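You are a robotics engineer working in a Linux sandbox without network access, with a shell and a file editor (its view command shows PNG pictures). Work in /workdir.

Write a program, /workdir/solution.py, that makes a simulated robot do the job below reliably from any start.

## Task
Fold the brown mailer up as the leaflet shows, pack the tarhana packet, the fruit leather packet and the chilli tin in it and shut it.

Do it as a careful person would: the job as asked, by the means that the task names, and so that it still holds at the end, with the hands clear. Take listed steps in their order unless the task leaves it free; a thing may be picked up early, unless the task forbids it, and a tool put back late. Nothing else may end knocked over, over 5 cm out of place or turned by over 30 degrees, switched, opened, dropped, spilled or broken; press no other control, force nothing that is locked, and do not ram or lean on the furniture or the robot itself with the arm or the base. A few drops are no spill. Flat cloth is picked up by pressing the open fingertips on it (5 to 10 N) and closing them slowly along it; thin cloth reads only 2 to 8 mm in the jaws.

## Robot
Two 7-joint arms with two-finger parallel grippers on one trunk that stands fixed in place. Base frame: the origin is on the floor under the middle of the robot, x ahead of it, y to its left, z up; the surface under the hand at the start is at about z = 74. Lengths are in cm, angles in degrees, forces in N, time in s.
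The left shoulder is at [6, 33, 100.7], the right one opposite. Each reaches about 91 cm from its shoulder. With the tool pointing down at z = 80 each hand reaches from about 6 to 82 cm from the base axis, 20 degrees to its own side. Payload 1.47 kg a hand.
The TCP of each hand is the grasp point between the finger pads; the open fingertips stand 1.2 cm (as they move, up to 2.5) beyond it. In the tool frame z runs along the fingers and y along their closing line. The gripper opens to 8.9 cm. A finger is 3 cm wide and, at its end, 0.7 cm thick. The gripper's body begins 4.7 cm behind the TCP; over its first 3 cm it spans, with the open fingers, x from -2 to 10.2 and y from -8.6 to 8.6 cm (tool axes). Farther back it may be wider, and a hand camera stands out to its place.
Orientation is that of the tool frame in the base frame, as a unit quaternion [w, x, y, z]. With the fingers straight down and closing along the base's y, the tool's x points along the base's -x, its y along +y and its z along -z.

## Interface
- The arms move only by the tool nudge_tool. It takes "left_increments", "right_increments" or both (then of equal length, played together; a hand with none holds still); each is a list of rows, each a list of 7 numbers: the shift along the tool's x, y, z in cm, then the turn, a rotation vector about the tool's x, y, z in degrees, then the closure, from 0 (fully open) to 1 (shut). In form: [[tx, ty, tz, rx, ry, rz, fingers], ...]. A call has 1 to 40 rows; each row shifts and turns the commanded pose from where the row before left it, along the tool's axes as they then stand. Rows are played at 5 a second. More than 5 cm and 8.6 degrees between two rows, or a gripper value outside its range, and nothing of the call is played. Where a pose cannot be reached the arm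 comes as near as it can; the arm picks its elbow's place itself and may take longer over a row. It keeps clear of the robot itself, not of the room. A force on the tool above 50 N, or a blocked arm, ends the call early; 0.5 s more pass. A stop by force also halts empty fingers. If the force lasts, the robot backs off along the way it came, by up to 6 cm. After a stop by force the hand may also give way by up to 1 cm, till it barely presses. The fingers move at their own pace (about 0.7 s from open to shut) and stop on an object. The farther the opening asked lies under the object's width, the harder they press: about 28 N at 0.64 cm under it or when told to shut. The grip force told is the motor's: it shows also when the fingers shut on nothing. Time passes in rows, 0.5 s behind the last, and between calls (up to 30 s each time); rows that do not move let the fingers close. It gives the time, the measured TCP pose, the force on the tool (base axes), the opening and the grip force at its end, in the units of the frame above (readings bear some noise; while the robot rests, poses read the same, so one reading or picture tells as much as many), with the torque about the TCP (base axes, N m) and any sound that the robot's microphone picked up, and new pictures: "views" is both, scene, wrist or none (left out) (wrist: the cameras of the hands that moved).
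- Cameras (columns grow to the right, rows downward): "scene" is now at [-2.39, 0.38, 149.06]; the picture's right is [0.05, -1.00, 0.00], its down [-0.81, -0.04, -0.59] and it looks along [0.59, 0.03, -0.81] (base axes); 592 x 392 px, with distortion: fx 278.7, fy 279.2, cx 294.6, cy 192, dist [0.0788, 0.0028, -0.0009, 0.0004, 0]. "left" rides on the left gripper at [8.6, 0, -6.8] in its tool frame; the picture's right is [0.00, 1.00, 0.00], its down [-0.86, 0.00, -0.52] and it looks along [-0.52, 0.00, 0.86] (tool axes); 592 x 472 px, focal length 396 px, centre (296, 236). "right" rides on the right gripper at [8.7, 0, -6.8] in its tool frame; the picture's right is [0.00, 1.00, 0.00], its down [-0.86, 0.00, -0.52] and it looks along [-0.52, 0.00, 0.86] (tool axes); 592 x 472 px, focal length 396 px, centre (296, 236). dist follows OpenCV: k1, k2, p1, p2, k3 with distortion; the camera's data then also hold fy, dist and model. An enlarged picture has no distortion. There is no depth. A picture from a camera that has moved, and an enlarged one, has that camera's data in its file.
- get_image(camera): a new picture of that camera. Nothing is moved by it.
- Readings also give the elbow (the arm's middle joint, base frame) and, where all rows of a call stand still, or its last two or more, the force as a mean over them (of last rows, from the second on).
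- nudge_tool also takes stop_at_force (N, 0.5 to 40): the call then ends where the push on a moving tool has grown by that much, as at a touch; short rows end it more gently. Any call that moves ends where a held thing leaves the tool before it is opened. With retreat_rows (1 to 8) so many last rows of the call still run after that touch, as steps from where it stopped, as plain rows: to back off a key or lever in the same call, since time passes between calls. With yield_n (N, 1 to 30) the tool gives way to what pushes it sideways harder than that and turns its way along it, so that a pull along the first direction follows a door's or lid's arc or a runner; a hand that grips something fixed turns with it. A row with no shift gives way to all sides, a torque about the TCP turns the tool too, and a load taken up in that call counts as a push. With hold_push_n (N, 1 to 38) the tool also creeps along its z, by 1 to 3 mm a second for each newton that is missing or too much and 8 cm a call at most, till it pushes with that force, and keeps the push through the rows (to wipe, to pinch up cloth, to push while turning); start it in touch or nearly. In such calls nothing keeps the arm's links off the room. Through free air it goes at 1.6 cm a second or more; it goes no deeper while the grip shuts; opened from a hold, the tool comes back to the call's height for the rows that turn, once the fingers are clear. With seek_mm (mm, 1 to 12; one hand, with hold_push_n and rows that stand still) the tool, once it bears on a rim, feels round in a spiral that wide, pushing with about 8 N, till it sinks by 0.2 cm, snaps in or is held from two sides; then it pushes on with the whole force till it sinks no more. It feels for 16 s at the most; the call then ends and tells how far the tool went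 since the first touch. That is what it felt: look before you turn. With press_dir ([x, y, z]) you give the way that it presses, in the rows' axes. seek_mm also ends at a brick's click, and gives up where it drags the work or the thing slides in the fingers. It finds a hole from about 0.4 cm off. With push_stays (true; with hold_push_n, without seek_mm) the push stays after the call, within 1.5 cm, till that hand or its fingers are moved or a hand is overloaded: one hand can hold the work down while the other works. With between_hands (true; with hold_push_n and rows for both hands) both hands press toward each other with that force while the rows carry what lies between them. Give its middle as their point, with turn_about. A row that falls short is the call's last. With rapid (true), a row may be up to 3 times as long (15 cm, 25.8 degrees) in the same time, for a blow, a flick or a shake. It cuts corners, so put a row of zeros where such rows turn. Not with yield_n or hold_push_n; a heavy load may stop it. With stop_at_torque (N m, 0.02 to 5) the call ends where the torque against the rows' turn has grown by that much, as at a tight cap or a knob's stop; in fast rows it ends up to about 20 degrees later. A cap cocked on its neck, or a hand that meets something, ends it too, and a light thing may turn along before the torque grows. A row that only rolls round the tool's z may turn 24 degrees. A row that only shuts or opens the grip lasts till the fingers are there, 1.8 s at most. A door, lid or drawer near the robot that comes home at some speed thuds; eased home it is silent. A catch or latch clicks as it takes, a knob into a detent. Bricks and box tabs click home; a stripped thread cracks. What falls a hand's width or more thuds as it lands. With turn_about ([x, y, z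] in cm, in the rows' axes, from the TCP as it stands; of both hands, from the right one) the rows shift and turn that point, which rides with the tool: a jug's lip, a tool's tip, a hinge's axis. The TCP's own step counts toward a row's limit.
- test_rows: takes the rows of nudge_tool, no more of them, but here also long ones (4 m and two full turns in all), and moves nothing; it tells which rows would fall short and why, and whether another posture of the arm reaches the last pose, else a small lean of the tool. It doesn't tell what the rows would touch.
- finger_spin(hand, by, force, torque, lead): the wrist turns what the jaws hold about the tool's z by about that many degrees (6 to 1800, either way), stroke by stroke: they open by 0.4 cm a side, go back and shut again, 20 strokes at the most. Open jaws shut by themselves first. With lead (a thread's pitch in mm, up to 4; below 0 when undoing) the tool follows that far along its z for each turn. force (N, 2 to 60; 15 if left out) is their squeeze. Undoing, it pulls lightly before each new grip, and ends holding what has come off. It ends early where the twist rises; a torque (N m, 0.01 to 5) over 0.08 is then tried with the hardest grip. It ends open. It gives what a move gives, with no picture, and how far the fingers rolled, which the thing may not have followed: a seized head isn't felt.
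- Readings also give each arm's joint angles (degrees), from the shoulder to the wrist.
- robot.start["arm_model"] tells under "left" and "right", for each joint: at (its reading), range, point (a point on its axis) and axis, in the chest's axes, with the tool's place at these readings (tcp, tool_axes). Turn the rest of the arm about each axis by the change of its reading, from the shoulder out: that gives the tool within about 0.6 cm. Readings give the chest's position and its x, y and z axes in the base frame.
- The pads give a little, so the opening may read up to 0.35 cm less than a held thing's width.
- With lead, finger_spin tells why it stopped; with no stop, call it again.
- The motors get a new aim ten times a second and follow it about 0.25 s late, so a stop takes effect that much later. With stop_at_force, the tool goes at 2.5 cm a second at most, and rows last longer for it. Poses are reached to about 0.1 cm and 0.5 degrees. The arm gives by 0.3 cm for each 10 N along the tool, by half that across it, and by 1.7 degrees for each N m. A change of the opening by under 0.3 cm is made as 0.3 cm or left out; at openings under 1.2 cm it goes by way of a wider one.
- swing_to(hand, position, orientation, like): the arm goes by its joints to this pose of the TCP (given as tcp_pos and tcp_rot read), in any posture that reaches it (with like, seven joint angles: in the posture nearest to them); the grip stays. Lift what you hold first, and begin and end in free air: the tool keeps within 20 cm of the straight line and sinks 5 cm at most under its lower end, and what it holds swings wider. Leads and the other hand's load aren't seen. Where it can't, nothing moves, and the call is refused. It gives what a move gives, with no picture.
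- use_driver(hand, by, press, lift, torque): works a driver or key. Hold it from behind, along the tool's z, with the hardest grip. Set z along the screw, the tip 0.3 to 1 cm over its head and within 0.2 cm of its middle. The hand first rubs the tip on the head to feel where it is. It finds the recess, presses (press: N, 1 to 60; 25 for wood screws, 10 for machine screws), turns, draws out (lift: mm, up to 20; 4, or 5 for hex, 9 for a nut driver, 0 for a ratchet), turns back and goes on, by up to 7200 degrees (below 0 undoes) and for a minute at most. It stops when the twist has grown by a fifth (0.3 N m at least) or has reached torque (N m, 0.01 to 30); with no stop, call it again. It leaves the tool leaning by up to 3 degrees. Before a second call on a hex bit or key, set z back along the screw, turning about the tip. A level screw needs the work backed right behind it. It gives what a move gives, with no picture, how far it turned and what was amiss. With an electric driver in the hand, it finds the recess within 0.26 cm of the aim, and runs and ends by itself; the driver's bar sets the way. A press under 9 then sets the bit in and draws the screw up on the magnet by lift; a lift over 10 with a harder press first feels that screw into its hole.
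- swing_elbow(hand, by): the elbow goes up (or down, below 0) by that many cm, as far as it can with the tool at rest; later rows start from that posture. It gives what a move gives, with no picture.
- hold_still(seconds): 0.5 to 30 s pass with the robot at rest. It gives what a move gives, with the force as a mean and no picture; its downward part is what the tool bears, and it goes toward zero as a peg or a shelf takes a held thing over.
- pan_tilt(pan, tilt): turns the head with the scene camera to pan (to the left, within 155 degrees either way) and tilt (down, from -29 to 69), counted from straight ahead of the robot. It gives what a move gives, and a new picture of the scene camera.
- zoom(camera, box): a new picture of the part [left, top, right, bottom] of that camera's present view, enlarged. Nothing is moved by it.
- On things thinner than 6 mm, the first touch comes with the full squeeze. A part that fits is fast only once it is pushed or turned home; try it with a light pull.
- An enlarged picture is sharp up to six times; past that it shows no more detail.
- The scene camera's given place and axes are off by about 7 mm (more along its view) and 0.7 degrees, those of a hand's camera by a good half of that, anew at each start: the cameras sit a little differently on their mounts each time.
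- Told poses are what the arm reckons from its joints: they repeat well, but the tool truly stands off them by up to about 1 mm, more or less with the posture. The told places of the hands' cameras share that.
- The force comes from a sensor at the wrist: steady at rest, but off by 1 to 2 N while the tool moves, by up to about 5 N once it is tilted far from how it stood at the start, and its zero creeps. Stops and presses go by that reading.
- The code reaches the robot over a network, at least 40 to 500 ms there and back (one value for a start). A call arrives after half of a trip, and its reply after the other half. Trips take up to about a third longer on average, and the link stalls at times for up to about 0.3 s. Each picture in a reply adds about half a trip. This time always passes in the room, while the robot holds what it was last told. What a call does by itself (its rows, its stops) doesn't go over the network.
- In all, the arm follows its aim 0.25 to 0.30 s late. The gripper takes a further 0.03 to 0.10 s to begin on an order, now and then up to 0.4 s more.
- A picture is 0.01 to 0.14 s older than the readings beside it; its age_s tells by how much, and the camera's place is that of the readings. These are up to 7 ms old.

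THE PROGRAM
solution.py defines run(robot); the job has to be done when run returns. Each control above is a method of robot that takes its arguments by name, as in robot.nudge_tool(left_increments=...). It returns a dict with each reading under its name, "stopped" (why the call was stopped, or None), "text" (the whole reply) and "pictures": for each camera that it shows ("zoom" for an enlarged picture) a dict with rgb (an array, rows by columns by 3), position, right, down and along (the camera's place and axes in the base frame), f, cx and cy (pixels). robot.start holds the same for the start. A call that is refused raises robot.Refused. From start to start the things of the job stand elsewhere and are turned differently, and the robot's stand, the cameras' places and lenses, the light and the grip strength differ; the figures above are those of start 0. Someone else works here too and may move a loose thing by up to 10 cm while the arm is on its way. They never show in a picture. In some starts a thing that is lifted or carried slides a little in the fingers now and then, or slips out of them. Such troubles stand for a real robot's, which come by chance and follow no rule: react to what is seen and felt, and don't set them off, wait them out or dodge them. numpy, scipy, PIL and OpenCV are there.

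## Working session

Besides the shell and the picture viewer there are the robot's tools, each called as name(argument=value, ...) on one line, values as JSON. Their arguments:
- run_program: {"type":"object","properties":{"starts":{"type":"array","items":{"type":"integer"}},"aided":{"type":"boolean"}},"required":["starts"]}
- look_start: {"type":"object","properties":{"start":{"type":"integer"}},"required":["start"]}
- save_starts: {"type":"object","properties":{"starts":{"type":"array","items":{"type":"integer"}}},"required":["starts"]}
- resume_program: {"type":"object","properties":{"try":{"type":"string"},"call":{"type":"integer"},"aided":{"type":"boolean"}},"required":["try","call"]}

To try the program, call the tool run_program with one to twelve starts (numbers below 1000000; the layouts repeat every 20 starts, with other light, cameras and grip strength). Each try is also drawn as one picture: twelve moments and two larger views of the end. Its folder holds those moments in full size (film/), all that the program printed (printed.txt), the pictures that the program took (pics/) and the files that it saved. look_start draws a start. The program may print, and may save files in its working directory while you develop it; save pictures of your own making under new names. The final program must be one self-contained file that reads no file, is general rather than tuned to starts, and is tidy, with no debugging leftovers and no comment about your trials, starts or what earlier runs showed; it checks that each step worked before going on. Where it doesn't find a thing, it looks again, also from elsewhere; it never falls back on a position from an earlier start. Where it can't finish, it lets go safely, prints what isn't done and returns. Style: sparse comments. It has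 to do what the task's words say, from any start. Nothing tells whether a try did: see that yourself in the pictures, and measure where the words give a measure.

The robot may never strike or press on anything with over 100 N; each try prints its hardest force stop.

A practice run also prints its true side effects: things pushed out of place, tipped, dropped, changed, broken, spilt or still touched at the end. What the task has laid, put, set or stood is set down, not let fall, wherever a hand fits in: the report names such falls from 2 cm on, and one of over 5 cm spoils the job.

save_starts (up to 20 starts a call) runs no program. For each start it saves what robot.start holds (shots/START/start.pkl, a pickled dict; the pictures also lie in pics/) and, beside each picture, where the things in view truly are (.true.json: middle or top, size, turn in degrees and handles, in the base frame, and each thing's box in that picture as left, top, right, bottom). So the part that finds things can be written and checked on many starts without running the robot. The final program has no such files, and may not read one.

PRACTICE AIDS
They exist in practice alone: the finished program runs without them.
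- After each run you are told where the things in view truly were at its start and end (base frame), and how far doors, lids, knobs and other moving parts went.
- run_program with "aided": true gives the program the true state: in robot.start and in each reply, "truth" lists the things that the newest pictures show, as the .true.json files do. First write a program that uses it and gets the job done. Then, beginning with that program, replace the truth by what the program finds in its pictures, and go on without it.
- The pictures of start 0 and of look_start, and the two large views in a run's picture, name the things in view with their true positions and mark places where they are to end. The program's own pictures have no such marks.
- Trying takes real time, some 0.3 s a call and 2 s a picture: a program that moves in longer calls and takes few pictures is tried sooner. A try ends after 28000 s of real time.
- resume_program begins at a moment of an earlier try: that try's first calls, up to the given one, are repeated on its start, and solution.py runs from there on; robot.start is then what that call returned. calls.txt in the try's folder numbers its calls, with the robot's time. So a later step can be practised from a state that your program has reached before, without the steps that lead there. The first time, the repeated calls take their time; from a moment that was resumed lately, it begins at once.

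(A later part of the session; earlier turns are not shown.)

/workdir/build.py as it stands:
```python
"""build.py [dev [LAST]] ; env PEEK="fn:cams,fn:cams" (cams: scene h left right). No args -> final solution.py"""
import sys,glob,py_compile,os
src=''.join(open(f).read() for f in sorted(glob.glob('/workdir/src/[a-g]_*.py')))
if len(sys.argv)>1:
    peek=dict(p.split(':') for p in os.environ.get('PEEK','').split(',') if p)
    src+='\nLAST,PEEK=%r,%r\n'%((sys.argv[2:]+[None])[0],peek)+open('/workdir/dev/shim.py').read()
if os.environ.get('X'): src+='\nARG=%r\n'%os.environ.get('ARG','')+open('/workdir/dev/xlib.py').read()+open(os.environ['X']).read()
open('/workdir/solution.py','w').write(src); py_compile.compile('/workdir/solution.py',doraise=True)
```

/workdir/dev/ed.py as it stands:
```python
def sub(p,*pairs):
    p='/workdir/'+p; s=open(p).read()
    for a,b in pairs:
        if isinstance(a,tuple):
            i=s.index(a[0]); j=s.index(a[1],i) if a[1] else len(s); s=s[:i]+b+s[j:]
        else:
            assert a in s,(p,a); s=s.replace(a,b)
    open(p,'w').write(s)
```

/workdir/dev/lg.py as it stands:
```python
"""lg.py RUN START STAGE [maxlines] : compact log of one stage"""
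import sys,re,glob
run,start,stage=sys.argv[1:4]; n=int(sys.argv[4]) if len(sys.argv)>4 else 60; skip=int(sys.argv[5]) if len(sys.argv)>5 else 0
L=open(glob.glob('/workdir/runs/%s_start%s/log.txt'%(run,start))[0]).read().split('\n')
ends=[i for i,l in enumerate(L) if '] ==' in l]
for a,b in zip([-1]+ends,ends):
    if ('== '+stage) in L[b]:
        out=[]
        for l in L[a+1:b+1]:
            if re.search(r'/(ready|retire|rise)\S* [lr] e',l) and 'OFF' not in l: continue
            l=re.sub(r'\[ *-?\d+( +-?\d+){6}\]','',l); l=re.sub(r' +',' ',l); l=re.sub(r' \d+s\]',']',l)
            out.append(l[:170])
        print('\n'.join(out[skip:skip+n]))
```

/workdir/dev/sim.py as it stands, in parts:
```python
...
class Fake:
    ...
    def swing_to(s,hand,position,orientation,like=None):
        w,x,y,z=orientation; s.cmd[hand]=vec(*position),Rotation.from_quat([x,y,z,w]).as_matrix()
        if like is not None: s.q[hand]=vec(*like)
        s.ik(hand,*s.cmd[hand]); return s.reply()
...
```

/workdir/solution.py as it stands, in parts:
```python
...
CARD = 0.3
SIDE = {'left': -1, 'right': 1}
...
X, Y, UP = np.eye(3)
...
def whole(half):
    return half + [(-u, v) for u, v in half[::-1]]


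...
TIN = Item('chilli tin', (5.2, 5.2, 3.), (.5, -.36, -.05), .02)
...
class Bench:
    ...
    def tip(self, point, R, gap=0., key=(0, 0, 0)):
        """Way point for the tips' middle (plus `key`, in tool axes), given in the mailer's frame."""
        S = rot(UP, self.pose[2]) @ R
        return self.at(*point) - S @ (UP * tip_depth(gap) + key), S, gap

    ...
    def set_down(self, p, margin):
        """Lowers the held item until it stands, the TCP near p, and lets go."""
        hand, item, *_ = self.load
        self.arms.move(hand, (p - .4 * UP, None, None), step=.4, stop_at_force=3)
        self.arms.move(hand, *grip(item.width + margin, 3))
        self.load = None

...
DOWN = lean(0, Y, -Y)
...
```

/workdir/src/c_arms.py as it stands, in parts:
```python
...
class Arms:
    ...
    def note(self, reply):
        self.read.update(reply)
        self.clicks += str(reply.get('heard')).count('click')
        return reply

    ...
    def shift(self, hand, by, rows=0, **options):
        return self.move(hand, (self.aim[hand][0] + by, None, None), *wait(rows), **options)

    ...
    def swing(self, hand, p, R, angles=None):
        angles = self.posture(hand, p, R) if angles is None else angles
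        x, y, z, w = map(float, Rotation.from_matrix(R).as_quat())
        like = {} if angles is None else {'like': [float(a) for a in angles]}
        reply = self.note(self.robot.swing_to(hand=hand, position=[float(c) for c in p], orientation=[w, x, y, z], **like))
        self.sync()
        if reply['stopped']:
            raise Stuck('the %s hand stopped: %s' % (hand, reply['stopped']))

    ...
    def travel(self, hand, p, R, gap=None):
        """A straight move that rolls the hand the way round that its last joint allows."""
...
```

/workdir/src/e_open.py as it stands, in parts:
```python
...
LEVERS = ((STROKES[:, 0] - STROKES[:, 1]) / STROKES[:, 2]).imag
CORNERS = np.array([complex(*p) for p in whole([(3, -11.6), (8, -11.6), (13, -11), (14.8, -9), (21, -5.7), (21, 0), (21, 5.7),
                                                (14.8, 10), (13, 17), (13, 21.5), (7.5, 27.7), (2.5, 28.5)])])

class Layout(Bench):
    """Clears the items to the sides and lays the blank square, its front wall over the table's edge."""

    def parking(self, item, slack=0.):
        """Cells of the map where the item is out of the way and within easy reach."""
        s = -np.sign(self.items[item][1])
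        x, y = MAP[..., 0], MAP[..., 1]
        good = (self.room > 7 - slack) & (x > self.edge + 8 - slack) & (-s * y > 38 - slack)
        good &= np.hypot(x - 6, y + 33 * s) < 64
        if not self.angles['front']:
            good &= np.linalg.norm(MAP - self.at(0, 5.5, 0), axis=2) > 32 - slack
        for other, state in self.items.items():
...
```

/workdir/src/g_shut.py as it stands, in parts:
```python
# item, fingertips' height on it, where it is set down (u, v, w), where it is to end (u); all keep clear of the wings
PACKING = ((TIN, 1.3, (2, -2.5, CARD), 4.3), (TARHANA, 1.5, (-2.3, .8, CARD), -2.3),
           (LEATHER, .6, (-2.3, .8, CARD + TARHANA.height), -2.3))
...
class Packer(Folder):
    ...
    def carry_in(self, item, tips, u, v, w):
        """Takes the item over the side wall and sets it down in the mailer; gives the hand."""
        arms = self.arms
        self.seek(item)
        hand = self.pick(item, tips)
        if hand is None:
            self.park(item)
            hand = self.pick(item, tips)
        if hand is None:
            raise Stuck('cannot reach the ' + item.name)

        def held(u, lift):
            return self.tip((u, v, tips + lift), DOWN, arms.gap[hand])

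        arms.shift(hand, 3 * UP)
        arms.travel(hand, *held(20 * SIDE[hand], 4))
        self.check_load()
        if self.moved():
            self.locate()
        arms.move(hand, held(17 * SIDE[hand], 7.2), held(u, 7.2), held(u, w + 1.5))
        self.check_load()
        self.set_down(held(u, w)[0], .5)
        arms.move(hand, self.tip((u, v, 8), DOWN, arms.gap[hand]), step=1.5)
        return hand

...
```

View /workdir/runs/056_start110/film.png

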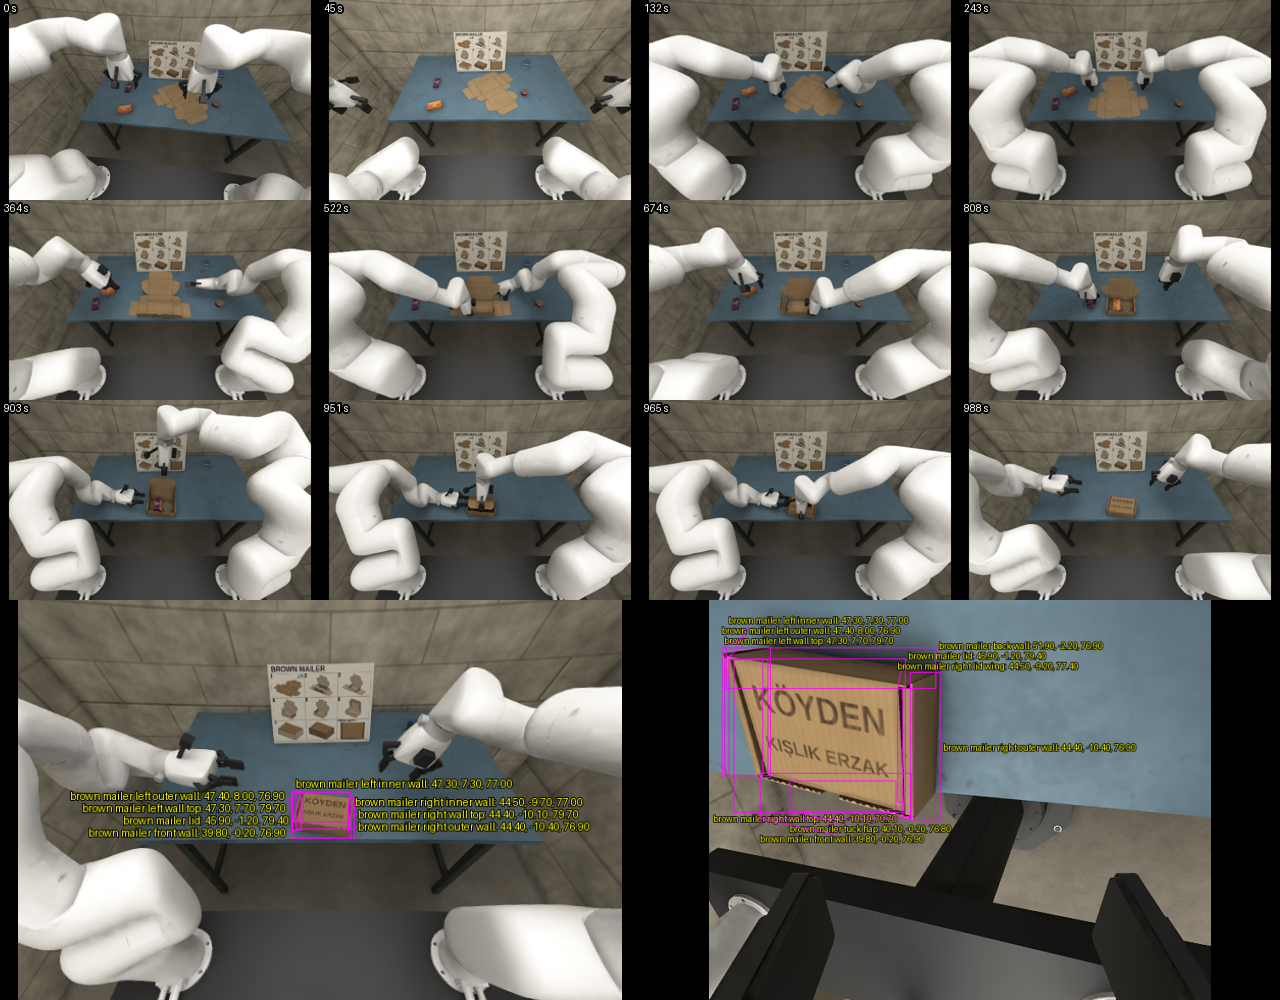

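```bash
cd /workdir && python3 dev/lg.py 056 110 'pack tarh' 40 | cut -c1-140; python3 dev/lg.py 056 110 'pack fruit' 40 | cut -c1-140;  python3 dev/lg.py 056 108 'pack tarh' 40 | cut -c1-140 | tail -9; python3 dev/lg.py 056 118 'pack fruit' 40 | cut -c1-140 | tail -9
```

```text
[382] locate pose [ 46.6 0. -90.5] (B91 lid0) err [-0.1 0.1 -0.5] lt=86/90 li=94/90
[387] seek tarhana packet [ 61.6 39.6 117.1] ([61.0, 38.7, 75.4], -64.0)
[389] pack/carry_in/pick l e [0. 0.1 0.1] F [-0.5 0.2 0.2] o 8.88 0.0 
[391] pack/carry_in/pick l e [0. 0.1 0.2] F [-0.6 0.6 0.7] o 7.64 0.0 
[392] pack/carry_in/pick l e [0.1 0.1 0.2] F [-0.4 0.3 0.1] o 7.64 0.0 
[393] pack/carry_in/pick l e [0.1 0.1 0.2] F [-0.3 0.3 0.4] o 5.15 5.7 
[393] pick tarhana packet left [ 61. 38.6 116.4] ([61.0, 38.7, 75.4], -64.0)
[394] pack/carry_in l e [0.1 0.1 0.2] F [ 0. 0.5 -0.7] o 5.15 5.7 
[395] pack/carry_in/travel l e [0.1 0.1 0.1] F [-0.3 0.6 -1.1] o 5.15 5.9 
[396] moved False pose [ 46.6 0. -90.5] (B91 lid0) err [-0.1 0.1 -0.5] B=89/91 lt=86/90 li=94/90
[397] pack/carry_in l e [0.2 0. 0.1] F [-0.2 0.6 -1.3] o 5.15 5.8 
[398] pack/carry_in/set_down l e [0.2 0.1 0.6] F [-0.4 0.6 -1. ] o 5.15 6.5 
[399] pack/carry_in/set_down l e [-0.1 -0. 0. ] F [-0.3 0.7 0.2] o 5.63 0.0 
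[400] pack/carry_in l e [-0. 0. 0.] F [-0.3 0.6 -0.1] o 5.63 0.0 
[401] pack l e [-0.1 -0. 0. ] F [0.1 0.4 0. ] o 0.0 22.2 
[404] locate pose [ 46.9 -0.2 -92.4] (B91 lid0) err [-0.1 0.2 -0.4] lt=86/90 li=94/90
[405] packed tarhana packet [-2.8 0.5] [-2.8 0.7 1.7 2. 0. ]
[405] == pack tarhana packet True pose [ 46.9 -0.2 -92.4] (B91 lid0) err [-0.1 0.2 -0.4] lt=86/90 li=94/90
[406] locate pose [ 46.9 -0.2 -92.4] (B91 lid0) err [-0.1 0.2 -0.4] lt=86/90 li=94/90
[407] seek fruit leather packet [ 50.2 45.7 -169. ] ([50.0, 45.4, 75.0], -168.0)
[409] pack/carry_in/pick l e [ 0.1 -0. 0. ] F [0. 0.7 0.2] o 8.88 0.1 
[411] pack/carry_in/pick l e [-0. -0. -0.1] F [0. 0.6 0.4] o 6.44 0.1 
[412] pack/carry_in/pick l e [-0. 0. 0.] F [-0.4 0.4 0.2] o 6.44 0.0 
[413] pack/carry_in/pick l e [-0. 0. 0.] F [-0.7 0.8 0.1] o 3.95 6.0 
[413] pick fruit leather packet left [50.1 45.3 11.7] ([50.0, 45.4, 75.0], -168.0)
[414] pack/carry_in l e [-0.1 -0. -0.1] F [-0.3 0.3 -1.2] o 3.95 5.1 
[415] pack/carry_in/travel l e [-0. -0. -0.] F [-0.5 0.3 -1.1] o 3.95 5.8 
[416] moved False pose [ 46.9 -0.2 -92.4] (B91 lid0) err [-0.1 0.2 -0.4] B=89/91 lt=86/90 li=94/90
[417] pack/carry_in l e [-0.1 -0. -0.1] F [-0.2 0.5 -1.2] o 3.95 6.3 
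[418] pack/carry_in/set_down l e [-0. -0. 0.4] F [-0.1 0.5 0.1] o 3.95 5.4 
[419] pack/carry_in/set_down l e [0. 0. 0.] F [-0.1 0.6 -0.2] o 4.45 0.1 
[420] pack/carry_in l e [-0.1 0. 0. ] F [-0.3 0.4 -0.4] o 4.45 0.1 
[421] pack l e [-0. 0.1 -0. ] F [-0.3 0.4 -0.2] o 0.0 14.4 
[424] locate pose [ 47. -0.8 -94.7] (B91 lid0) err [-0. 0.2 -0.7] lt=86/90 li=94/90
[425] packed fruit leather packet [-3.3 -0.7] [-3. 0.5 4.1 2. 0. ]
[425] == pack fruit leather packet True pose [ 47. -0.8 -94.7] (B91 lid0) err [-0. 0.2 -0.7] lt=86/90 li=94/90
[339] moved False pose [ 46.4 0.3 -90.4] (B91 lid0) err [ 0. 0.1 -0.4] B=89/91 lt=82/90 li=97/90
[340] pack/carry_in l e [ 0.1 -0.1 0. ] F [ 0.2 -0.1 -1.1] o 5.15 7.4 
[341] pack/carry_in/set_down l e [ 0.1 -0.1 1.1] F [ 0.5 -0.2 0.1] o 5.15 7.5 
[342] pack/carry_in/set_down l e [-0. 0.1 -0. ] F [-0.1 -0.1 -0.1] o 5.73 0.1 
[343] pack/carry_in l e [-0. 0.1 0. ] F [ 0.2 -0.3 0.1] o 5.73 0.1 
[344] pack l e [-0. 0.1 0. ] F [-0.2 0.1 -0.5] o 0.0 19.9 
[347] locate pose [ 46.6 -0. -92. ] (B91 lid0) err [ 0. -0. -0.] lt=82/90 li=97/90
[348] packed tarhana packet [-2.5 0.3] [-2.5 0.5 1.7 2. 0. ]
[348] == pack tarhana packet True pose [ 46.6 -0. -92. ] (B91 lid0) err [ 0. -0. -0.] lt=82/90 li=97/90
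[356] moved False pose [ 46.6 -0. -91.5] (B91 lid0) err [-0.1 -0. -0.5] B=89/91 lt=87/90 rt=87/90
[357] pack/carry_in l e [ 0.1 -0.1 -0. ] F [ 0.1 0.1 -0.9] o 3.95 10.1 
[358] pack/carry_in/set_down l e [ 0.1 -0.1 0.4] F [-0.4 -0.2 0.8] o 3.95 9.7 
[359] pack/carry_in/set_down l e [0. 0. 0.] F [-0.1 -0.4 0.1] o 4.51 0.0 
[360] pack/carry_in l e [-0. -0.1 0. ] F [ 0.2 -0.6 0.1] o 4.51 0.0 
[361] pack l e [-0.1 -0.1 0.1] F [-0.8 -0.1 0.4] o 0.0 23.0 
[364] locate pose [ 46.7 -0.6 -93.7] (B91 lid0) err [-0.1 0. 0.3] lt=87/90 rt=87/90 ri=93/90
[365] packed fruit leather packet [-3.1 -0.4] [-2.8 0.5 4.1 3. 0. ]
[365] == pack fruit leather packet True pose [ 46.7 -0.6 -93.7] (B91 lid0) err [-0.1 0. 0.3] lt=87/90 rt=87/90 ri=93/90
```

```bash
cd /workdir && python3 - <<'E'
exec(open('/workdir/dev/ed.py').read())
sub('src/g_shut.py',
("(TIN, 1.3, (2, -2.5, CARD), 4.3)","(TIN, 1.3, (2, -2.6, CARD), 4.5)"),
("""        def held(u, lift):
            return self.tip((u, v, tips + lift), DOWN, arms.gap[hand])

        arms.shift(hand, 3 * UP)
        arms.travel(hand, *held(20 * SIDE[hand], 4))
""","""        def held(*foot):
            return self.tip(foot + tips * UP, DOWN, arms.gap[hand])

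        s, lane = SIDE[hand], min(v, -.3)
        arms.shift(hand, 3 * UP)
        arms.travel(hand, *held(20 * s, lane, 4))
"""),
("held(17 * SIDE[hand], 7.2), held(u, 7.2), held(u, w + 1.5))","held(17 * s, lane, 7.2), held(u, lane, 7.2), held(u, v, w + 1.5))"),
("self.set_down(held(u, w)[0], .5)","self.set_down(held(u, v, w)[0], .5)"))
sub('src/c_arms.py',
("""        like = {} if angles is None else {'like': [float(a) for a in angles]}
        reply = self.note(self.robot.swing_to(hand=hand, position=[float(c) for c in p], orientation=[w, x, y, z], **like))
""","""        like = {} if angles is None else {'like': angles.tolist()}
        reply = self.note(self.robot.swing_to(hand=hand, position=p.tolist(), orientation=[w, x, y, z], **like))
"""))
sub('src/e_open.py',
(("CORNERS = ","\n\n\nclass Layout"),"""CORNERS = np.array(whole([(3, -11.6), (8, -11.6), (13, -11), (14.8, -9), (21, -5.7), (21, 0), (21, 5.7), (14.8, 10),
                          (13, 17), (13, 21.5), (7.5, 27.7), (2.5, 28.5)])) @ (1, 1j)"""))
sub('dev/shim.py',("tries=3","tries=5"))
E
python3 dev/sim.py 46 0 3 15 && python3 build.py && awk 'length>120' solution.py; cp solution.py sol_v1.py; python3 build.py dev
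```

```text
x 46.0 y 0.0
  roll in the right wall roll_in.ready            r J4 139 J5   14..  53 J6   46..  76 J7 -168.. 151 err 0.0 jump 6
  roll in the right wall roll_in                  r J4 142 J5   -3..  20 J6   27..  44 J7 -171..-145 err 0.0 jump 3
  roll in the right wall fold_side.retire         r J4 128 J5   -1..   0 J6   49..  68 J7 -166..-151 err 0.0 jump 6
  roll in the left wall pinch_front.ready        r J4 140 J5   -1..  15 J6   35..  68 J7 -166.. 114 err 0.0 jump 5
  roll in the left wall roll_in.ready            l J4 139 J5   14..  53 J6   46..  76 J7 -168.. 151 err 0.0 jump 6
  roll in the left wall roll_in                  l J4 142 J5   -3..  20 J6   27..  43 J7 -171..-145 err 0.0 jump 3
  roll in the left wall fold_side.retire         l J4 128 J5   -1..   0 J6   49..  68 J7 -166..-151 err 0.0 jump 6
  fold the right wing fold_wing.ready          l J4 129 J5   -1..  29 J6   60..  68 J7 -166.. -82 err 0.0 jump 4
  fold the flap crease_flap.ready        l J4 133 J5   56..  80 J6   85..  99 J7 -161.. -39 err 0.0 jump 4
  fold the flap crease_flap              l J4 128 J5   80..  83 J6   83..  86 J7 -164..-160 err 0.0 jump 3
  shut the lid close_lid.ready          l J4 133 J5   69..  80 J6   86.. 103 J7 -161..-144 err 0.0 jump 4
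  shut the lid close_lid                l J4 128 J5   80..  83 J6   83..  86 J7 -164..-160 err 0.0 jump 3
```

run_program(starts=[200,201,202,204,205,207,209,211,212,213,215,216], aided=true)

```text
start 200: the program ran to its end; ended at 897 s after 454 calls; force stops 0; side effects: none; picture: runs/057_start200/film.png
truly, at the start (base frame, cm): brown mailer middle [53.0, 5.2, 74.1], turned -136.0 degrees; tarhana packet middle [58.4, 33.3, 75.4], turned -119.0 degrees; brown mailer inside top [53.3, 4.9, 74.3], turned -136.0 degrees; fruit leather packet middle [46.6, 35.0, 75.0], turned 70.0 degrees; chilli tin middle [54.5, -32.4, 75.5], turned 66.0 degrees; brown mailer left front ear middle [55.4, 19.6, 74.1], turned to -0.0 degrees (shut 90.0, open 0.0); brown mailer right inner wall middle [39.8, -7.4, 74.1], turned to 0.0 degrees (shut 90.0, open 0.0); brown mailer right back ear middle [50.5, -9.2, 74.1], turned to 0.0 degrees (shut 90.0, open 0.0); brown mailer right wall top middle [42.0, -5.3, 74.1], turned to 0.0 degrees (shut 90.0, open 0.0); brown mailer right outer wall middle [44.2, -3.2, 74.1], turned to 0.0 degrees (shut 90.0, open 0.0); brown mailer front wall middle [46.9, 11.6, 74.1], turned to 0.0 degrees (shut 90.0, open 0.0); brown mailer right lid wing middle [57.9, -14.8, 74.1], turned to 0.0 degrees (shut 90.0, open 0.0); brown mailer right front ear middle [38.5, 3.5, 74.1], turned to -0.0 degrees (shut 90.0, open 0.0); brown mailer left outer wall middle [61.8, 13.5, 74.1], turned to 0.0 degrees (shut 90.0, open 0.0); brown mailer back wall middle [59.1, -1.3, 74.1], turned to -0.0 degrees (shut 90.0, open 0.0); brown mailer left wall top middle [64.0, 15.6, 74.1], turned to 0.0 degrees (shut 90.0, open 0.0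)
truly, at the end (base frame, cm): brown mailer middle [43.4, 0.1, 74.1], turned -91.0 degrees; fruit leather packet middle [44.1, 2.3, 78.1], turned 179.0 degrees; brown mailer right wall top middle [43.2, -8.9, 79.7], turned to 87.6 degrees (shut 90.0, open 0.0); brown mailer right outer wall middle [43.2, -9.2, 76.9], turned to 89.5 degrees (shut 90.0, open 0.0); brown mailer right lid wing middle [43.2, -8.0, 77.4], turned to 92.0 degrees (shut 90.0, open 0.0); brown mailer right inner wall middle [43.2, -8.5, 77.0], turned to 91.6 degrees (shut 90.0, open 0.0); brown mailer right front ear middle [39.8, -8.8, 76.8], turned to 89.5 degrees (shut 90.0, open 0.0); brown mailer left wall top middle [43.6, 9.1, 79.7], turned to 90.5 degrees (shut 90.0, open 0.0); brown mailer lid middle [43.5, 0.1, 79.4], turned to 91.0 degrees (shut 90.0, open 0.0); brown mailer left outer wall middle [43.6, 9.5, 76.9], turned to 89.5 degrees (shut 90.0, open 0.0); brown mailer left front ear middle [40.1, 9.2, 76.8], turned to 89.5 degrees (shut 90.0, open 0.0); brown mailer left lid wing middle [43.5, 8.3, 77.4], turned to 90.7 degrees (shut 90.0, open 0.0); brown mailer left inner wall middle [43.6, 8.8, 76.9], turned to 88.8 degrees (shut 90.0, open 0.0); brown mailer back wall middle [49.5, 0.0, 76.9], turned to 91.2 degrees (shut 90.0, open 0.0); brown mailer tuck flap middle [37.5, 0.2, 76.8], turned to 88.5 degrees (shut 90.0, open 0.0); brown mailer front wall middle [37.2, 0.3, 76.9], turned to 89.3 degrees (shut 90.0, open 0.0)
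truly, parts that move: brown mailer left front ear turns from 90 (shut) to 0 (open) degrees: -0 at the start, -9.5 to 151.8 on the way, 89.5 at the end; brown mailer right inner wall turns from 90 (shut) to 0 (open) degrees: 0 at the start, 0 to 109.1 on the way, 91.6 at the end; brown mailer right back ear turns from 90 (shut) to 0 (open) degrees: 0 at the start, -65.3 to 143.7 on the way, 89.5 at the end; brown mailer right wall top turns from 90 (shut) to 0 (open) degrees: 0 at the start, 0 to 98.6 on the way, 87.6 at the end; brown mailer right outer wall turns from 90 (shut) to 0 (open) degrees: 0 at the start, 0 to 90.5 on the way, 89.5 at the end; brown mailer front wall turns from 90 (shut) to 0 (open) degrees: 0 at the start, 0 to 139.2 on the way, 89.3 at the end; brown mailer right lid wing turns from 90 (shut) to 0 (open) degrees: 0 at the start, 0 to 157.9 on the way, 92 at the end; brown mailer right front ear turns from 90 (shut) to 0 (open) degrees: -0 at the start, -9.5 to 154.6 on the way, 89.5 at the end
[454 896s] END close_lid

start 201: the program ran to its end; ended at 1550 s after 768 calls; force stops 0; side effects: pc chilli on the floor; pc chilli was dropped, not set down; picture: runs/057_start201/film.png
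truly, at the start (base frame, cm): brown mailer middle [55.8, 4.8, 74.1], turned 165.0 degrees; tarhana packet middle [40.4, 22.8, 75.4], turned -77.0 degrees; brown mailer inside top [55.7, 4.4, 74.3], turned 165.0 degrees; fruit leather packet middle [73.9, 23.1, 75.0], turned 92.0 degrees; chilli tin middle [51.3, -44.1, 75.5], turned -65.0 degrees; brown mailer right front ear middle [46.8, 16.3, 74.1], turned to -0.0 degrees (shut 90.0, open 0.0); brown mailer right wall top middle [41.2, 8.8, 74.1], turned to 0.0 degrees (shut 90.0, open 0.0); brown mailer right inner wall middle [38.2, 9.6, 74.1], turned to 0.0 degrees (shut 90.0, open 0.0); brown mailer right outer wall middle [44.1, 8.0, 74.1], turned to 0.0 degrees (shut 90.0, open 0.0); brown mailer right lid wing middle [41.3, -9.7, 74.1], turned to 0.0 degrees (shut 90.0, open 0.0); brown mailer lid middle [51.2, -12.2, 74.1], turned to -0.0 degrees (shut 90.0, open 0.0); brown mailer tuck flap middle [49.0, -20.3, 74.1], turned to -0.0 degrees (shut 90.0, open 0.0); brown mailer front wall middle [58.2, 13.3, 74.1], turned to 0.0 degrees (shut 90.0, open 0.0); brown mailer right back ear middle [42.2, -0.6, 74.1], turned to 0.0 degrees (shut 90.0, open 0.0); brown mailer back wall middle [53.5, -3.8, 74.1], turned to -0.0 degrees (shut 90.0, open 0.0); brown mailer left lid wing middle [61.0, -15.1, 74.1], turned to 0.0 degrees (shut 90.0, open 0.0)
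truly, at the end (base frame, cm): brown mailer middle [36.9, 14.0, 74.1], turned 146.0 degrees; tarhana packet middle [45.1, 40.9, 75.4], turned -49.0 degrees; fruit leather packet middle [58.1, 40.4, 75.0], turned 108.0 degrees; chilli tin middle [63.0, 104.0, 2.6], turned -45.0 degrees; brown mailer left lid wing middle [42.0, 3.4, 85.8], turned to 0.0 degrees (shut 90.0, open 0.0); brown mailer tuck flap middle [33.7, 9.3, 94.0], turned to 0.0 degrees (shut 90.0, open 0.0); brown mailer lid middle [33.6, 9.2, 85.6], turned to 0.6 degrees (shut 90.0, open 0.0); brown mailer left wall top middle [44.3, 9.0, 79.7], turned to 88.6 degrees (shut 90.0, open 0.0); brown mailer right wall top middle [29.4, 19.1, 79.7], turned to 86.4 degrees (shut 90.0, open 0.0); brown mailer front wall middle [40.4, 19.1, 76.9], turned to 89.6 degrees (shut 90.0, open 0.0); brown mailer left outer wall middle [44.6, 8.8, 76.9], turned to 89.5 degrees (shut 90.0, open 0.0); brown mailer left inner wall middle [44.0, 9.2, 77.0], turned to 90.6 degrees (shut 90.0, open 0.0); brown mailer back wall middle [33.4, 9.0, 76.9], turned to 90.9 degrees (shut 90.0, open 0.0); brown mailer right lid wing middle [25.1, 14.9, 85.8], turned to -1.0 degrees (shut 90.0, open 0.0); brown mailer right inner wall middle [29.7, 18.9, 77.0], turned to 92.8 degrees (shut 90.0, open 0.0); brown mailer right outer wall middle [29.2, 19.3, 76.9], turned to 89.5 degrees (shut 90.0, open 0.0)
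truly, parts that move: brown mailer right front ear turns from 90 (shut) to 0 (open) degrees: -0 at the start, -11.6 to 148.9 on the way, 89.5 at the end; brown mailer right wall top turns from 90 (shut) to 0 (open) degrees: 0 at the start, 0 to 94.5 on the way, 86.4 at the end; brown mailer right inner wall turns from 90 (shut) to 0 (open) degrees: 0 at the start, 0 to 109 on the way, 92.8 at the end; brown mailer right outer wall turns from 90 (shut) to 0 (open) degrees: 0 at the start, 0 to 90.6 on the way, 89.5 at the end; brown mailer right lid wing turns from 90 (shut) to 0 (open) degrees: 0 at the start, -1 to 12.7 on the way, -1 at the end; brown mailer lid turns from 90 (shut) to 0 (open) degrees: -0 at the start, -1.7 to 9.7 on the way, 0.6 at the end; brown mailer tuck flap turns from 90 (shut) to 0 (open) degrees: -0 at the start, -0 to -0 on the way, 0 at the end; brown mailer front wall turns from 90 (shut) to 0 (open) degrees: 0 at the start, 0 to 140.2 on the way, 89.6 at the end
[333 773s] FAILED pack chilli tin Stuck('the chilli tin slipped out of the fingers') carry_in:1336/check_load:843
[375 849s] FAILED pack chilli tin Stuck('the chilli tin is not in its place in the mailer') 
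[586 1226s] FAILED pack chilli tin Stuck('cannot get hold of the chilli tin') carry_in:1321/park:891/pick:835
[749 1513s] FAILED pack chilli tin Stuck('the left hand fell short of its way') carry_in:1321/park:891/pick:820/seek:755/glances:687/stand_aside:667/rise:554/move:498
[766 1542s] FAILED pack chilli tin Stuck('cannot reach the chilli tin') carry_in:1321/park:893
[768 1550s] END pack chilli tin

start 202: the program ran to its end; ended at 1021 s after 454 calls; force stops 0; side effects: none; picture: runs/057_start202/film.png
truly, at the start (base frame, cm): brown mailer middle [56.3, -5.8, 74.1], turned -62.0 degrees; tarhana packet middle [49.9, 18.6, 75.4], turned -145.0 degrees; brown mailer inside top [56.7, -5.6, 74.3], turned -62.0 degrees; fruit leather packet middle [61.9, 20.9, 75.0], turned -110.0 degrees; chilli tin middle [56.2, -39.5, 75.5], turned 143.0 degrees; brown mailer left lid wing middle [67.2, 11.6, 74.1], turned to 0.0 degrees (shut 90.0, open 0.0); brown mailer left back ear middle [58.5, 8.7, 74.1], turned to 0.0 degrees (shut 90.0, open 0.0); brown mailer left inner wall middle [47.7, 10.3, 74.1], turned to 0.0 degrees (shut 90.0, open 0.0); brown mailer front wall middle [48.5, -10.0, 74.1], turned to 0.0 degrees (shut 90.0, open 0.0); brown mailer left wall top middle [49.2, 7.6, 74.1], turned to 0.0 degrees (shut 90.0, open 0.0); brown mailer right front ear middle [54.1, -20.3, 74.1], turned to -0.0 degrees (shut 90.0, open 0.0); brown mailer left outer wall middle [50.6, 4.9, 74.1], turned to 0.0 degrees (shut 90.0, open 0.0); brown mailer left front ear middle [43.1, 0.4, 74.1], turned to -0.0 degrees (shut 90.0, open 0.0); brown mailer lid middle [71.9, 2.5, 74.1], turned to -0.0 degrees (shut 90.0, open 0.0); brown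 mailer right outer wall middle [62.0, -16.5, 74.1], turned to 0.0 degrees (shut 90.0, open 0.0); brown mailer tuck flap middle [79.3, 6.5, 74.1], turned to -0.0 degrees (shut 90.0, open 0.0)
truly, at the end (base frame, cm): brown mailer middle [45.5, 0.3, 74.1], turned -90.0 degrees; fruit leather packet middle [46.2, 2.5, 78.1], turned 0.0 degrees; brown mailer right wall top middle [45.4, -8.7, 79.7], turned to 87.4 degrees (shut 90.0, open 0.0); brown mailer right outer wall middle [45.4, -9.0, 76.9], turned to 89.5 degrees (shut 90.0, open 0.0); brown mailer right lid wing middle [45.4, -7.8, 77.4], turned to 91.9 degrees (shut 90.0, open 0.0); brown mailer right inner wall middle [45.4, -8.3, 77.0], turned to 91.9 degrees (shut 90.0, open 0.0); brown mailer right front ear middle [42.0, -8.7, 76.8], turned to 89.5 degrees (shut 90.0, open 0.0); brown mailer left wall top middle [45.5, 9.3, 79.7], turned to 86.1 degrees (shut 90.0, open 0.0); brown mailer lid middle [45.5, 0.3, 79.4], turned to 91.0 degrees (shut 90.0, open 0.0); brown mailer left outer wall middle [45.5, 9.7, 76.9], turned to 89.5 degrees (shut 90.0, open 0.0); brown mailer left front ear middle [42.0, 9.3, 76.8], turned to 89.5 degrees (shut 90.0, open 0.0); brown mailer left lid wing middle [45.5, 8.5, 77.4], turned to 91.3 degrees (shut 90.0, open 0.0); brown mailer left inner wall middle [45.5, 9.0, 77.0], turned to 93.1 degrees (shut 90.0, open 0.0); brown mailer back wall middle [51.6, 0.3, 76.9], turned to 91.1 degrees (shut 90.0, open 0.0); brown mailer tuck flap middle [39.6, 0.3, 76.8], turned to 88.5 degrees (shut 90.0, open 0.0); brown mailer front wall middle [39.3, 0.3, 76.9], turned to 89.3 degrees (shut 90.0, open 0.0)
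truly, parts that move: brown mailer left lid wing turns from 90 (shut) to 0 (open) degrees: 0 at the start, 0 to 155.9 on the way, 91.3 at the end; brown mailer left back ear turns from 90 (shut) to 0 (open) degrees: 0 at the start, -67.7 to 140.9 on the way, 89.5 at the end; brown mailer left inner wall turns from 90 (shut) to 0 (open) degrees: 0 at the start, 0 to 99.9 on the way, 93.1 at the end; brown mailer front wall turns from 90 (shut) to 0 (open) degrees: 0 at the start, 0 to 138.8 on the way, 89.3 at the end; brown mailer left wall top turns from 90 (shut) to 0 (open) degrees: 0 at the start, 0 to 99.4 on the way, 86.1 at the end; brown mailer right front ear turns from 90 (shut) to 0 (open) degrees: -0 at the start, -8.7 to 153 on the way, 89.5 at the end; brown mailer left outer wall turns from 90 (shut) to 0 (open) degrees: 0 at the start, -0.9 to 90.5 on the way, 89.5 at the end; brown mailer left front ear turns from 90 (shut) to 0 (open) degrees: -0 at the start, -8.7 to 151 on the way, 89.5 at the end
[298 692s] FAILED pack chilli tin Refused('it found no way there; nothing moved') slide:1348/ready:635/ready:565/swing:546/call:1549/call:68/_answer:54
[454 1020s] END close_lid

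start 204: the program ran to its end; ended at 1072 s after 525 calls; force stops 0; side effects: none; picture: runs/057_start204/film.png
truly, at the start (base frame, cm): brown mailer middle [57.4, 4.9, 74.1], turned 171.0 degrees; tarhana packet middle [51.7, 36.6, 75.4], turned -52.0 degrees; brown mailer inside top [57.4, 4.5, 74.3], turned 171.0 degrees; fruit leather packet middle [80.2, 19.6, 75.0], turned 71.0 degrees; chilli tin middle [67.1, -29.4, 75.5], turned -154.0 degrees; brown mailer right lid wing middle [44.6, -11.1, 74.1], turned to 0.0 degrees (shut 90.0, open 0.0); brown mailer lid middle [54.7, -12.5, 74.1], turned to -0.0 degrees (shut 90.0, open 0.0); brown mailer right back ear middle [44.5, -2.0, 74.1], turned to 0.0 degrees (shut 90.0, open 0.0); brown mailer tuck flap middle [53.4, -20.8, 74.1], turned to -0.0 degrees (shut 90.0, open 0.0); brown mailer back wall middle [56.1, -3.9, 74.1], turned to -0.0 degrees (shut 90.0, open 0.0); brown mailer right front ear middle [47.2, 15.4, 74.1], turned to -0.0 degrees (shut 90.0, open 0.0); brown mailer right outer wall middle [45.5, 6.8, 74.1], turned to 0.0 degrees (shut 90.0, open 0.0); brown mailer right wall top middle [42.4, 7.2, 74.1], turned to 0.0 degrees (shut 90.0, open 0.0); brown mailer left lid wing middle [64.8, -14.3, 74.1], turned to 0.0 degrees (shut 90.0, open 0.0); brown mailer right inner wall middle [39.4, 7.7, 74.1], turned to 0.0 degrees (shut 90.0, open 0.0); brown mailer front wall middle [58.8, 13.7, 74.1], turned to 0.0 degrees (shut 90.0, open 0.0)
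truly, at the end (base frame, cm): brown mailer middle [46.3, 0.1, 74.1], turned -92.0 degrees; fruit leather packet middle [46.9, 2.4, 78.1], turned 178.0 degrees; brown mailer right wall top middle [46.0, -8.9, 79.7], turned to 88.7 degrees (shut 90.0, open 0.0); brown mailer right outer wall middle [46.0, -9.3, 76.9], turned to 89.5 degrees (shut 90.0, open 0.0); brown mailer right lid wing middle [46.0, -8.0, 77.4], turned to 91.9 degrees (shut 90.0, open 0.0); brown mailer right inner wall middle [46.0, -8.6, 77.0], turned to 90.5 degrees (shut 90.0, open 0.0); brown mailer right front ear middle [42.5, -8.8, 76.8], turned to 89.5 degrees (shut 90.0, open 0.0); brown mailer left wall top middle [46.5, 9.1, 79.7], turned to 87.0 degrees (shut 90.0, open 0.0); brown mailer lid middle [46.3, 0.1, 79.4], turned to 91.0 degrees (shut 90.0, open 0.0); brown mailer left outer wall middle [46.5, 9.4, 76.9], turned to 89.5 degrees (shut 90.0, open 0.0); brown mailer left front ear middle [43.1, 9.2, 76.8], turned to 89.5 degrees (shut 90.0, open 0.0); brown mailer left lid wing middle [46.5, 8.3, 77.4], turned to 90.5 degrees (shut 90.0, open 0.0); brown mailer left inner wall middle [46.5, 8.7, 77.0], turned to 92.2 degrees (shut 90.0, open 0.0); brown mailer back wall middle [52.3, -0.1, 76.9], turned to 91.2 degrees (shut 90.0, open 0.0); brown mailer tuck flap middle [40.4, 0.3, 76.8], turned to 88.6 degrees (shut 90.0, open 0.0); brown mailer front wall middle [40.1, 0.3, 76.9], turned to 89.2 degrees (shut 90.0, open 0.0)
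truly, parts that move: brown mailer right lid wing turns from 90 (shut) to 0 (open) degrees: 0 at the start, 0 to 157.2 on the way, 91.9 at the end; brown mailer lid turns from 90 (shut) to 0 (open) degrees: -0 at the start, -37.2 to 91 on the way, 91 at the end; brown mailer right back ear turns from 90 (shut) to 0 (open) degrees: 0 at the start, -63.3 to 146.3 on the way, 89.5 at the end; brown mailer tuck flap turns from 90 (shut) to 0 (open) degrees: -0 at the start, -0.7 to 108.1 on the way, 88.6 at the end; brown mailer back wall turns from 90 (shut) to 0 (open) degrees: -0 at the start, -0 to 157.6 on the way, 91.2 at the end; brown mailer right front ear turns from 90 (shut) to 0 (open) degrees: -0 at the start, -7.8 to 150.3 on the way, 89.5 at the end; brown mailer right outer wall turns from 90 (shut) to 0 (open) degrees: 0 at the start, 0 to 90.5 on the way, 89.5 at the end; brown mailer right wall top turns from 90 (shut) to 0 (open) degrees: 0 at the start, 0 to 98.1 on the way, 88.7 at the end
[360 756s] FAILED pack chilli tin Stuck('the chilli tin is not in its place in the mailer') 
[387 798s] FAILED pack chilli tin Stuck('cannot find the chilli tin') carry_in:1318/seek:760
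[525 1071s] END close_lid

start 205: the program ran to its end; ended at 1028 s after 489 calls; force stops 0; side effects: none; picture: runs/057_start205/film.png
truly, at the start (base frame, cm): brown mailer middle [55.4, 12.1, 74.1], turned 161.0 degrees; tarhana packet middle [66.3, 29.1, 75.4], turned -170.0 degrees; brown mailer inside top [55.3, 11.7, 74.3], turned 161.0 degrees; fruit leather packet middle [52.9, 33.0, 75.0], turned 127.0 degrees; chilli tin middle [55.4, -36.2, 75.5], turned -146.0 degrees; brown mailer tuck flap middle [46.8, -12.5, 74.1], turned to -0.0 degrees (shut 90.0, open 0.0); brown mailer lid middle [49.5, -4.6, 74.1], turned to -0.0 degrees (shut 90.0, open 0.0); brown mailer right inner wall middle [38.2, 18.1, 74.1], turned to 0.0 degrees (shut 90.0, open 0.0); brown mailer right wall top middle [41.1, 17.1, 74.1], turned to 0.0 degrees (shut 90.0, open 0.0); brown mailer right front ear middle [47.3, 24.2, 74.1], turned to -0.0 degrees (shut 90.0, open 0.0); brown mailer right outer wall middle [44.0, 16.1, 74.1], turned to -0.0 degrees (shut 90.0, open 0.0); brown mailer right lid wing middle [39.8, -1.4, 74.1], turned to 0.0 degrees (shut 90.0, open 0.0); brown mailer left lid wing middle [59.1, -8.1, 74.1], turned to 0.0 degrees (shut 90.0, open 0.0); brown mailer right back ear middle [41.4, 7.7, 74.1], turned to 0.0 degrees (shut 90.0, open 0.0); brown mailer back wall middle [52.4, 3.6, 74.1], turned to -0.0 degrees (shut 90.0, open 0.0); brown mailer front wall middle [58.3, 20.4, 74.1], turned to 0.0 degrees (shut 90.0, open 0.0)
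truly, at the end (base frame, cm): brown mailer middle [46.2, 0.0, 74.1], turned -90.0 degrees; fruit leather packet middle [46.9, 2.3, 78.1], turned 0.0 degrees; brown mailer right wall top middle [46.2, -9.0, 79.7], turned to 86.8 degrees (shut 90.0, open 0.0); brown mailer right outer wall middle [46.2, -9.4, 76.9], turned to 89.5 degrees (shut 90.0, open 0.0); brown mailer right lid wing middle [46.1, -8.1, 77.4], turned to 92.2 degrees (shut 90.0, open 0.0); brown mailer right inner wall middle [46.2, -8.7, 77.0], turned to 92.4 degrees (shut 90.0, open 0.0); brown mailer right front ear middle [42.7, -9.0, 76.8], turned to 89.5 degrees (shut 90.0, open 0.0); brown mailer left wall top middle [46.3, 9.0, 79.7], turned to 88.5 degrees (shut 90.0, open 0.0); brown mailer lid middle [46.3, 0.0, 79.4], turned to 91.0 degrees (shut 90.0, open 0.0); brown mailer left outer wall middle [46.3, 9.3, 76.9], turned to 89.5 degrees (shut 90.0, open 0.0); brown mailer left front ear middle [42.8, 9.0, 76.8], turned to 89.5 degrees (shut 90.0, open 0.0); brown mailer left lid wing middle [46.3, 8.1, 77.4], turned to 92.2 degrees (shut 90.0, open 0.0); brown mailer left inner wall middle [46.3, 8.6, 77.0], turned to 90.7 degrees (shut 90.0, open 0.0); brown mailer back wall middle [52.3, -0.1, 76.9], turned to 91.2 degrees (shut 90.0, open 0.0); brown mailer tuck flap middle [40.3, 0.0, 76.8], turned to 88.5 degrees (shut 90.0, open 0.0); brown mailer front wall middle [40.0, 0.0, 76.9], turned to 89.2 degrees (shut 90.0, open 0.0)
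truly, parts that move: brown mailer tuck flap turns from 90 (shut) to 0 (open) degrees: -0 at the start, -0.9 to 108.7 on the way, 88.5 at the end; brown mailer lid turns from 90 (shut) to 0 (open) degrees: -0 at the start, -37.1 to 91 on the way, 91 at the end; brown mailer right inner wall turns from 90 (shut) to 0 (open) degrees: 0 at the start, 0 to 108.6 on the way, 92.4 at the end; brown mailer right wall top turns from 90 (shut) to 0 (open) degrees: 0 at the start, 0 to 98.9 on the way, 86.8 at the end; brown mailer right front ear turns from 90 (shut) to 0 (open) degrees: -0 at the start, -8.2 to 147.2 on the way, 89.5 at the end; brown mailer right outer wall turns from 90 (shut) to 0 (open) degrees: -0 at the start, -0 to 90.5 on the way, 89.5 at the end; brown mailer right lid wing turns from 90 (shut) to 0 (open) degrees: 0 at the start, 0 to 157.9 on the way, 92.2 at the end; brown mailer left lid wing turns from 90 (shut) to 0 (open) degrees: 0 at the start, 0 to 158.1 on the way, 92.2 at the end
[489 1028s] END close_lid

start 207: the program ran to its end; ended at 1035 s after 477 calls; force stops 0; side effects: none; picture: runs/057_start207/film.png
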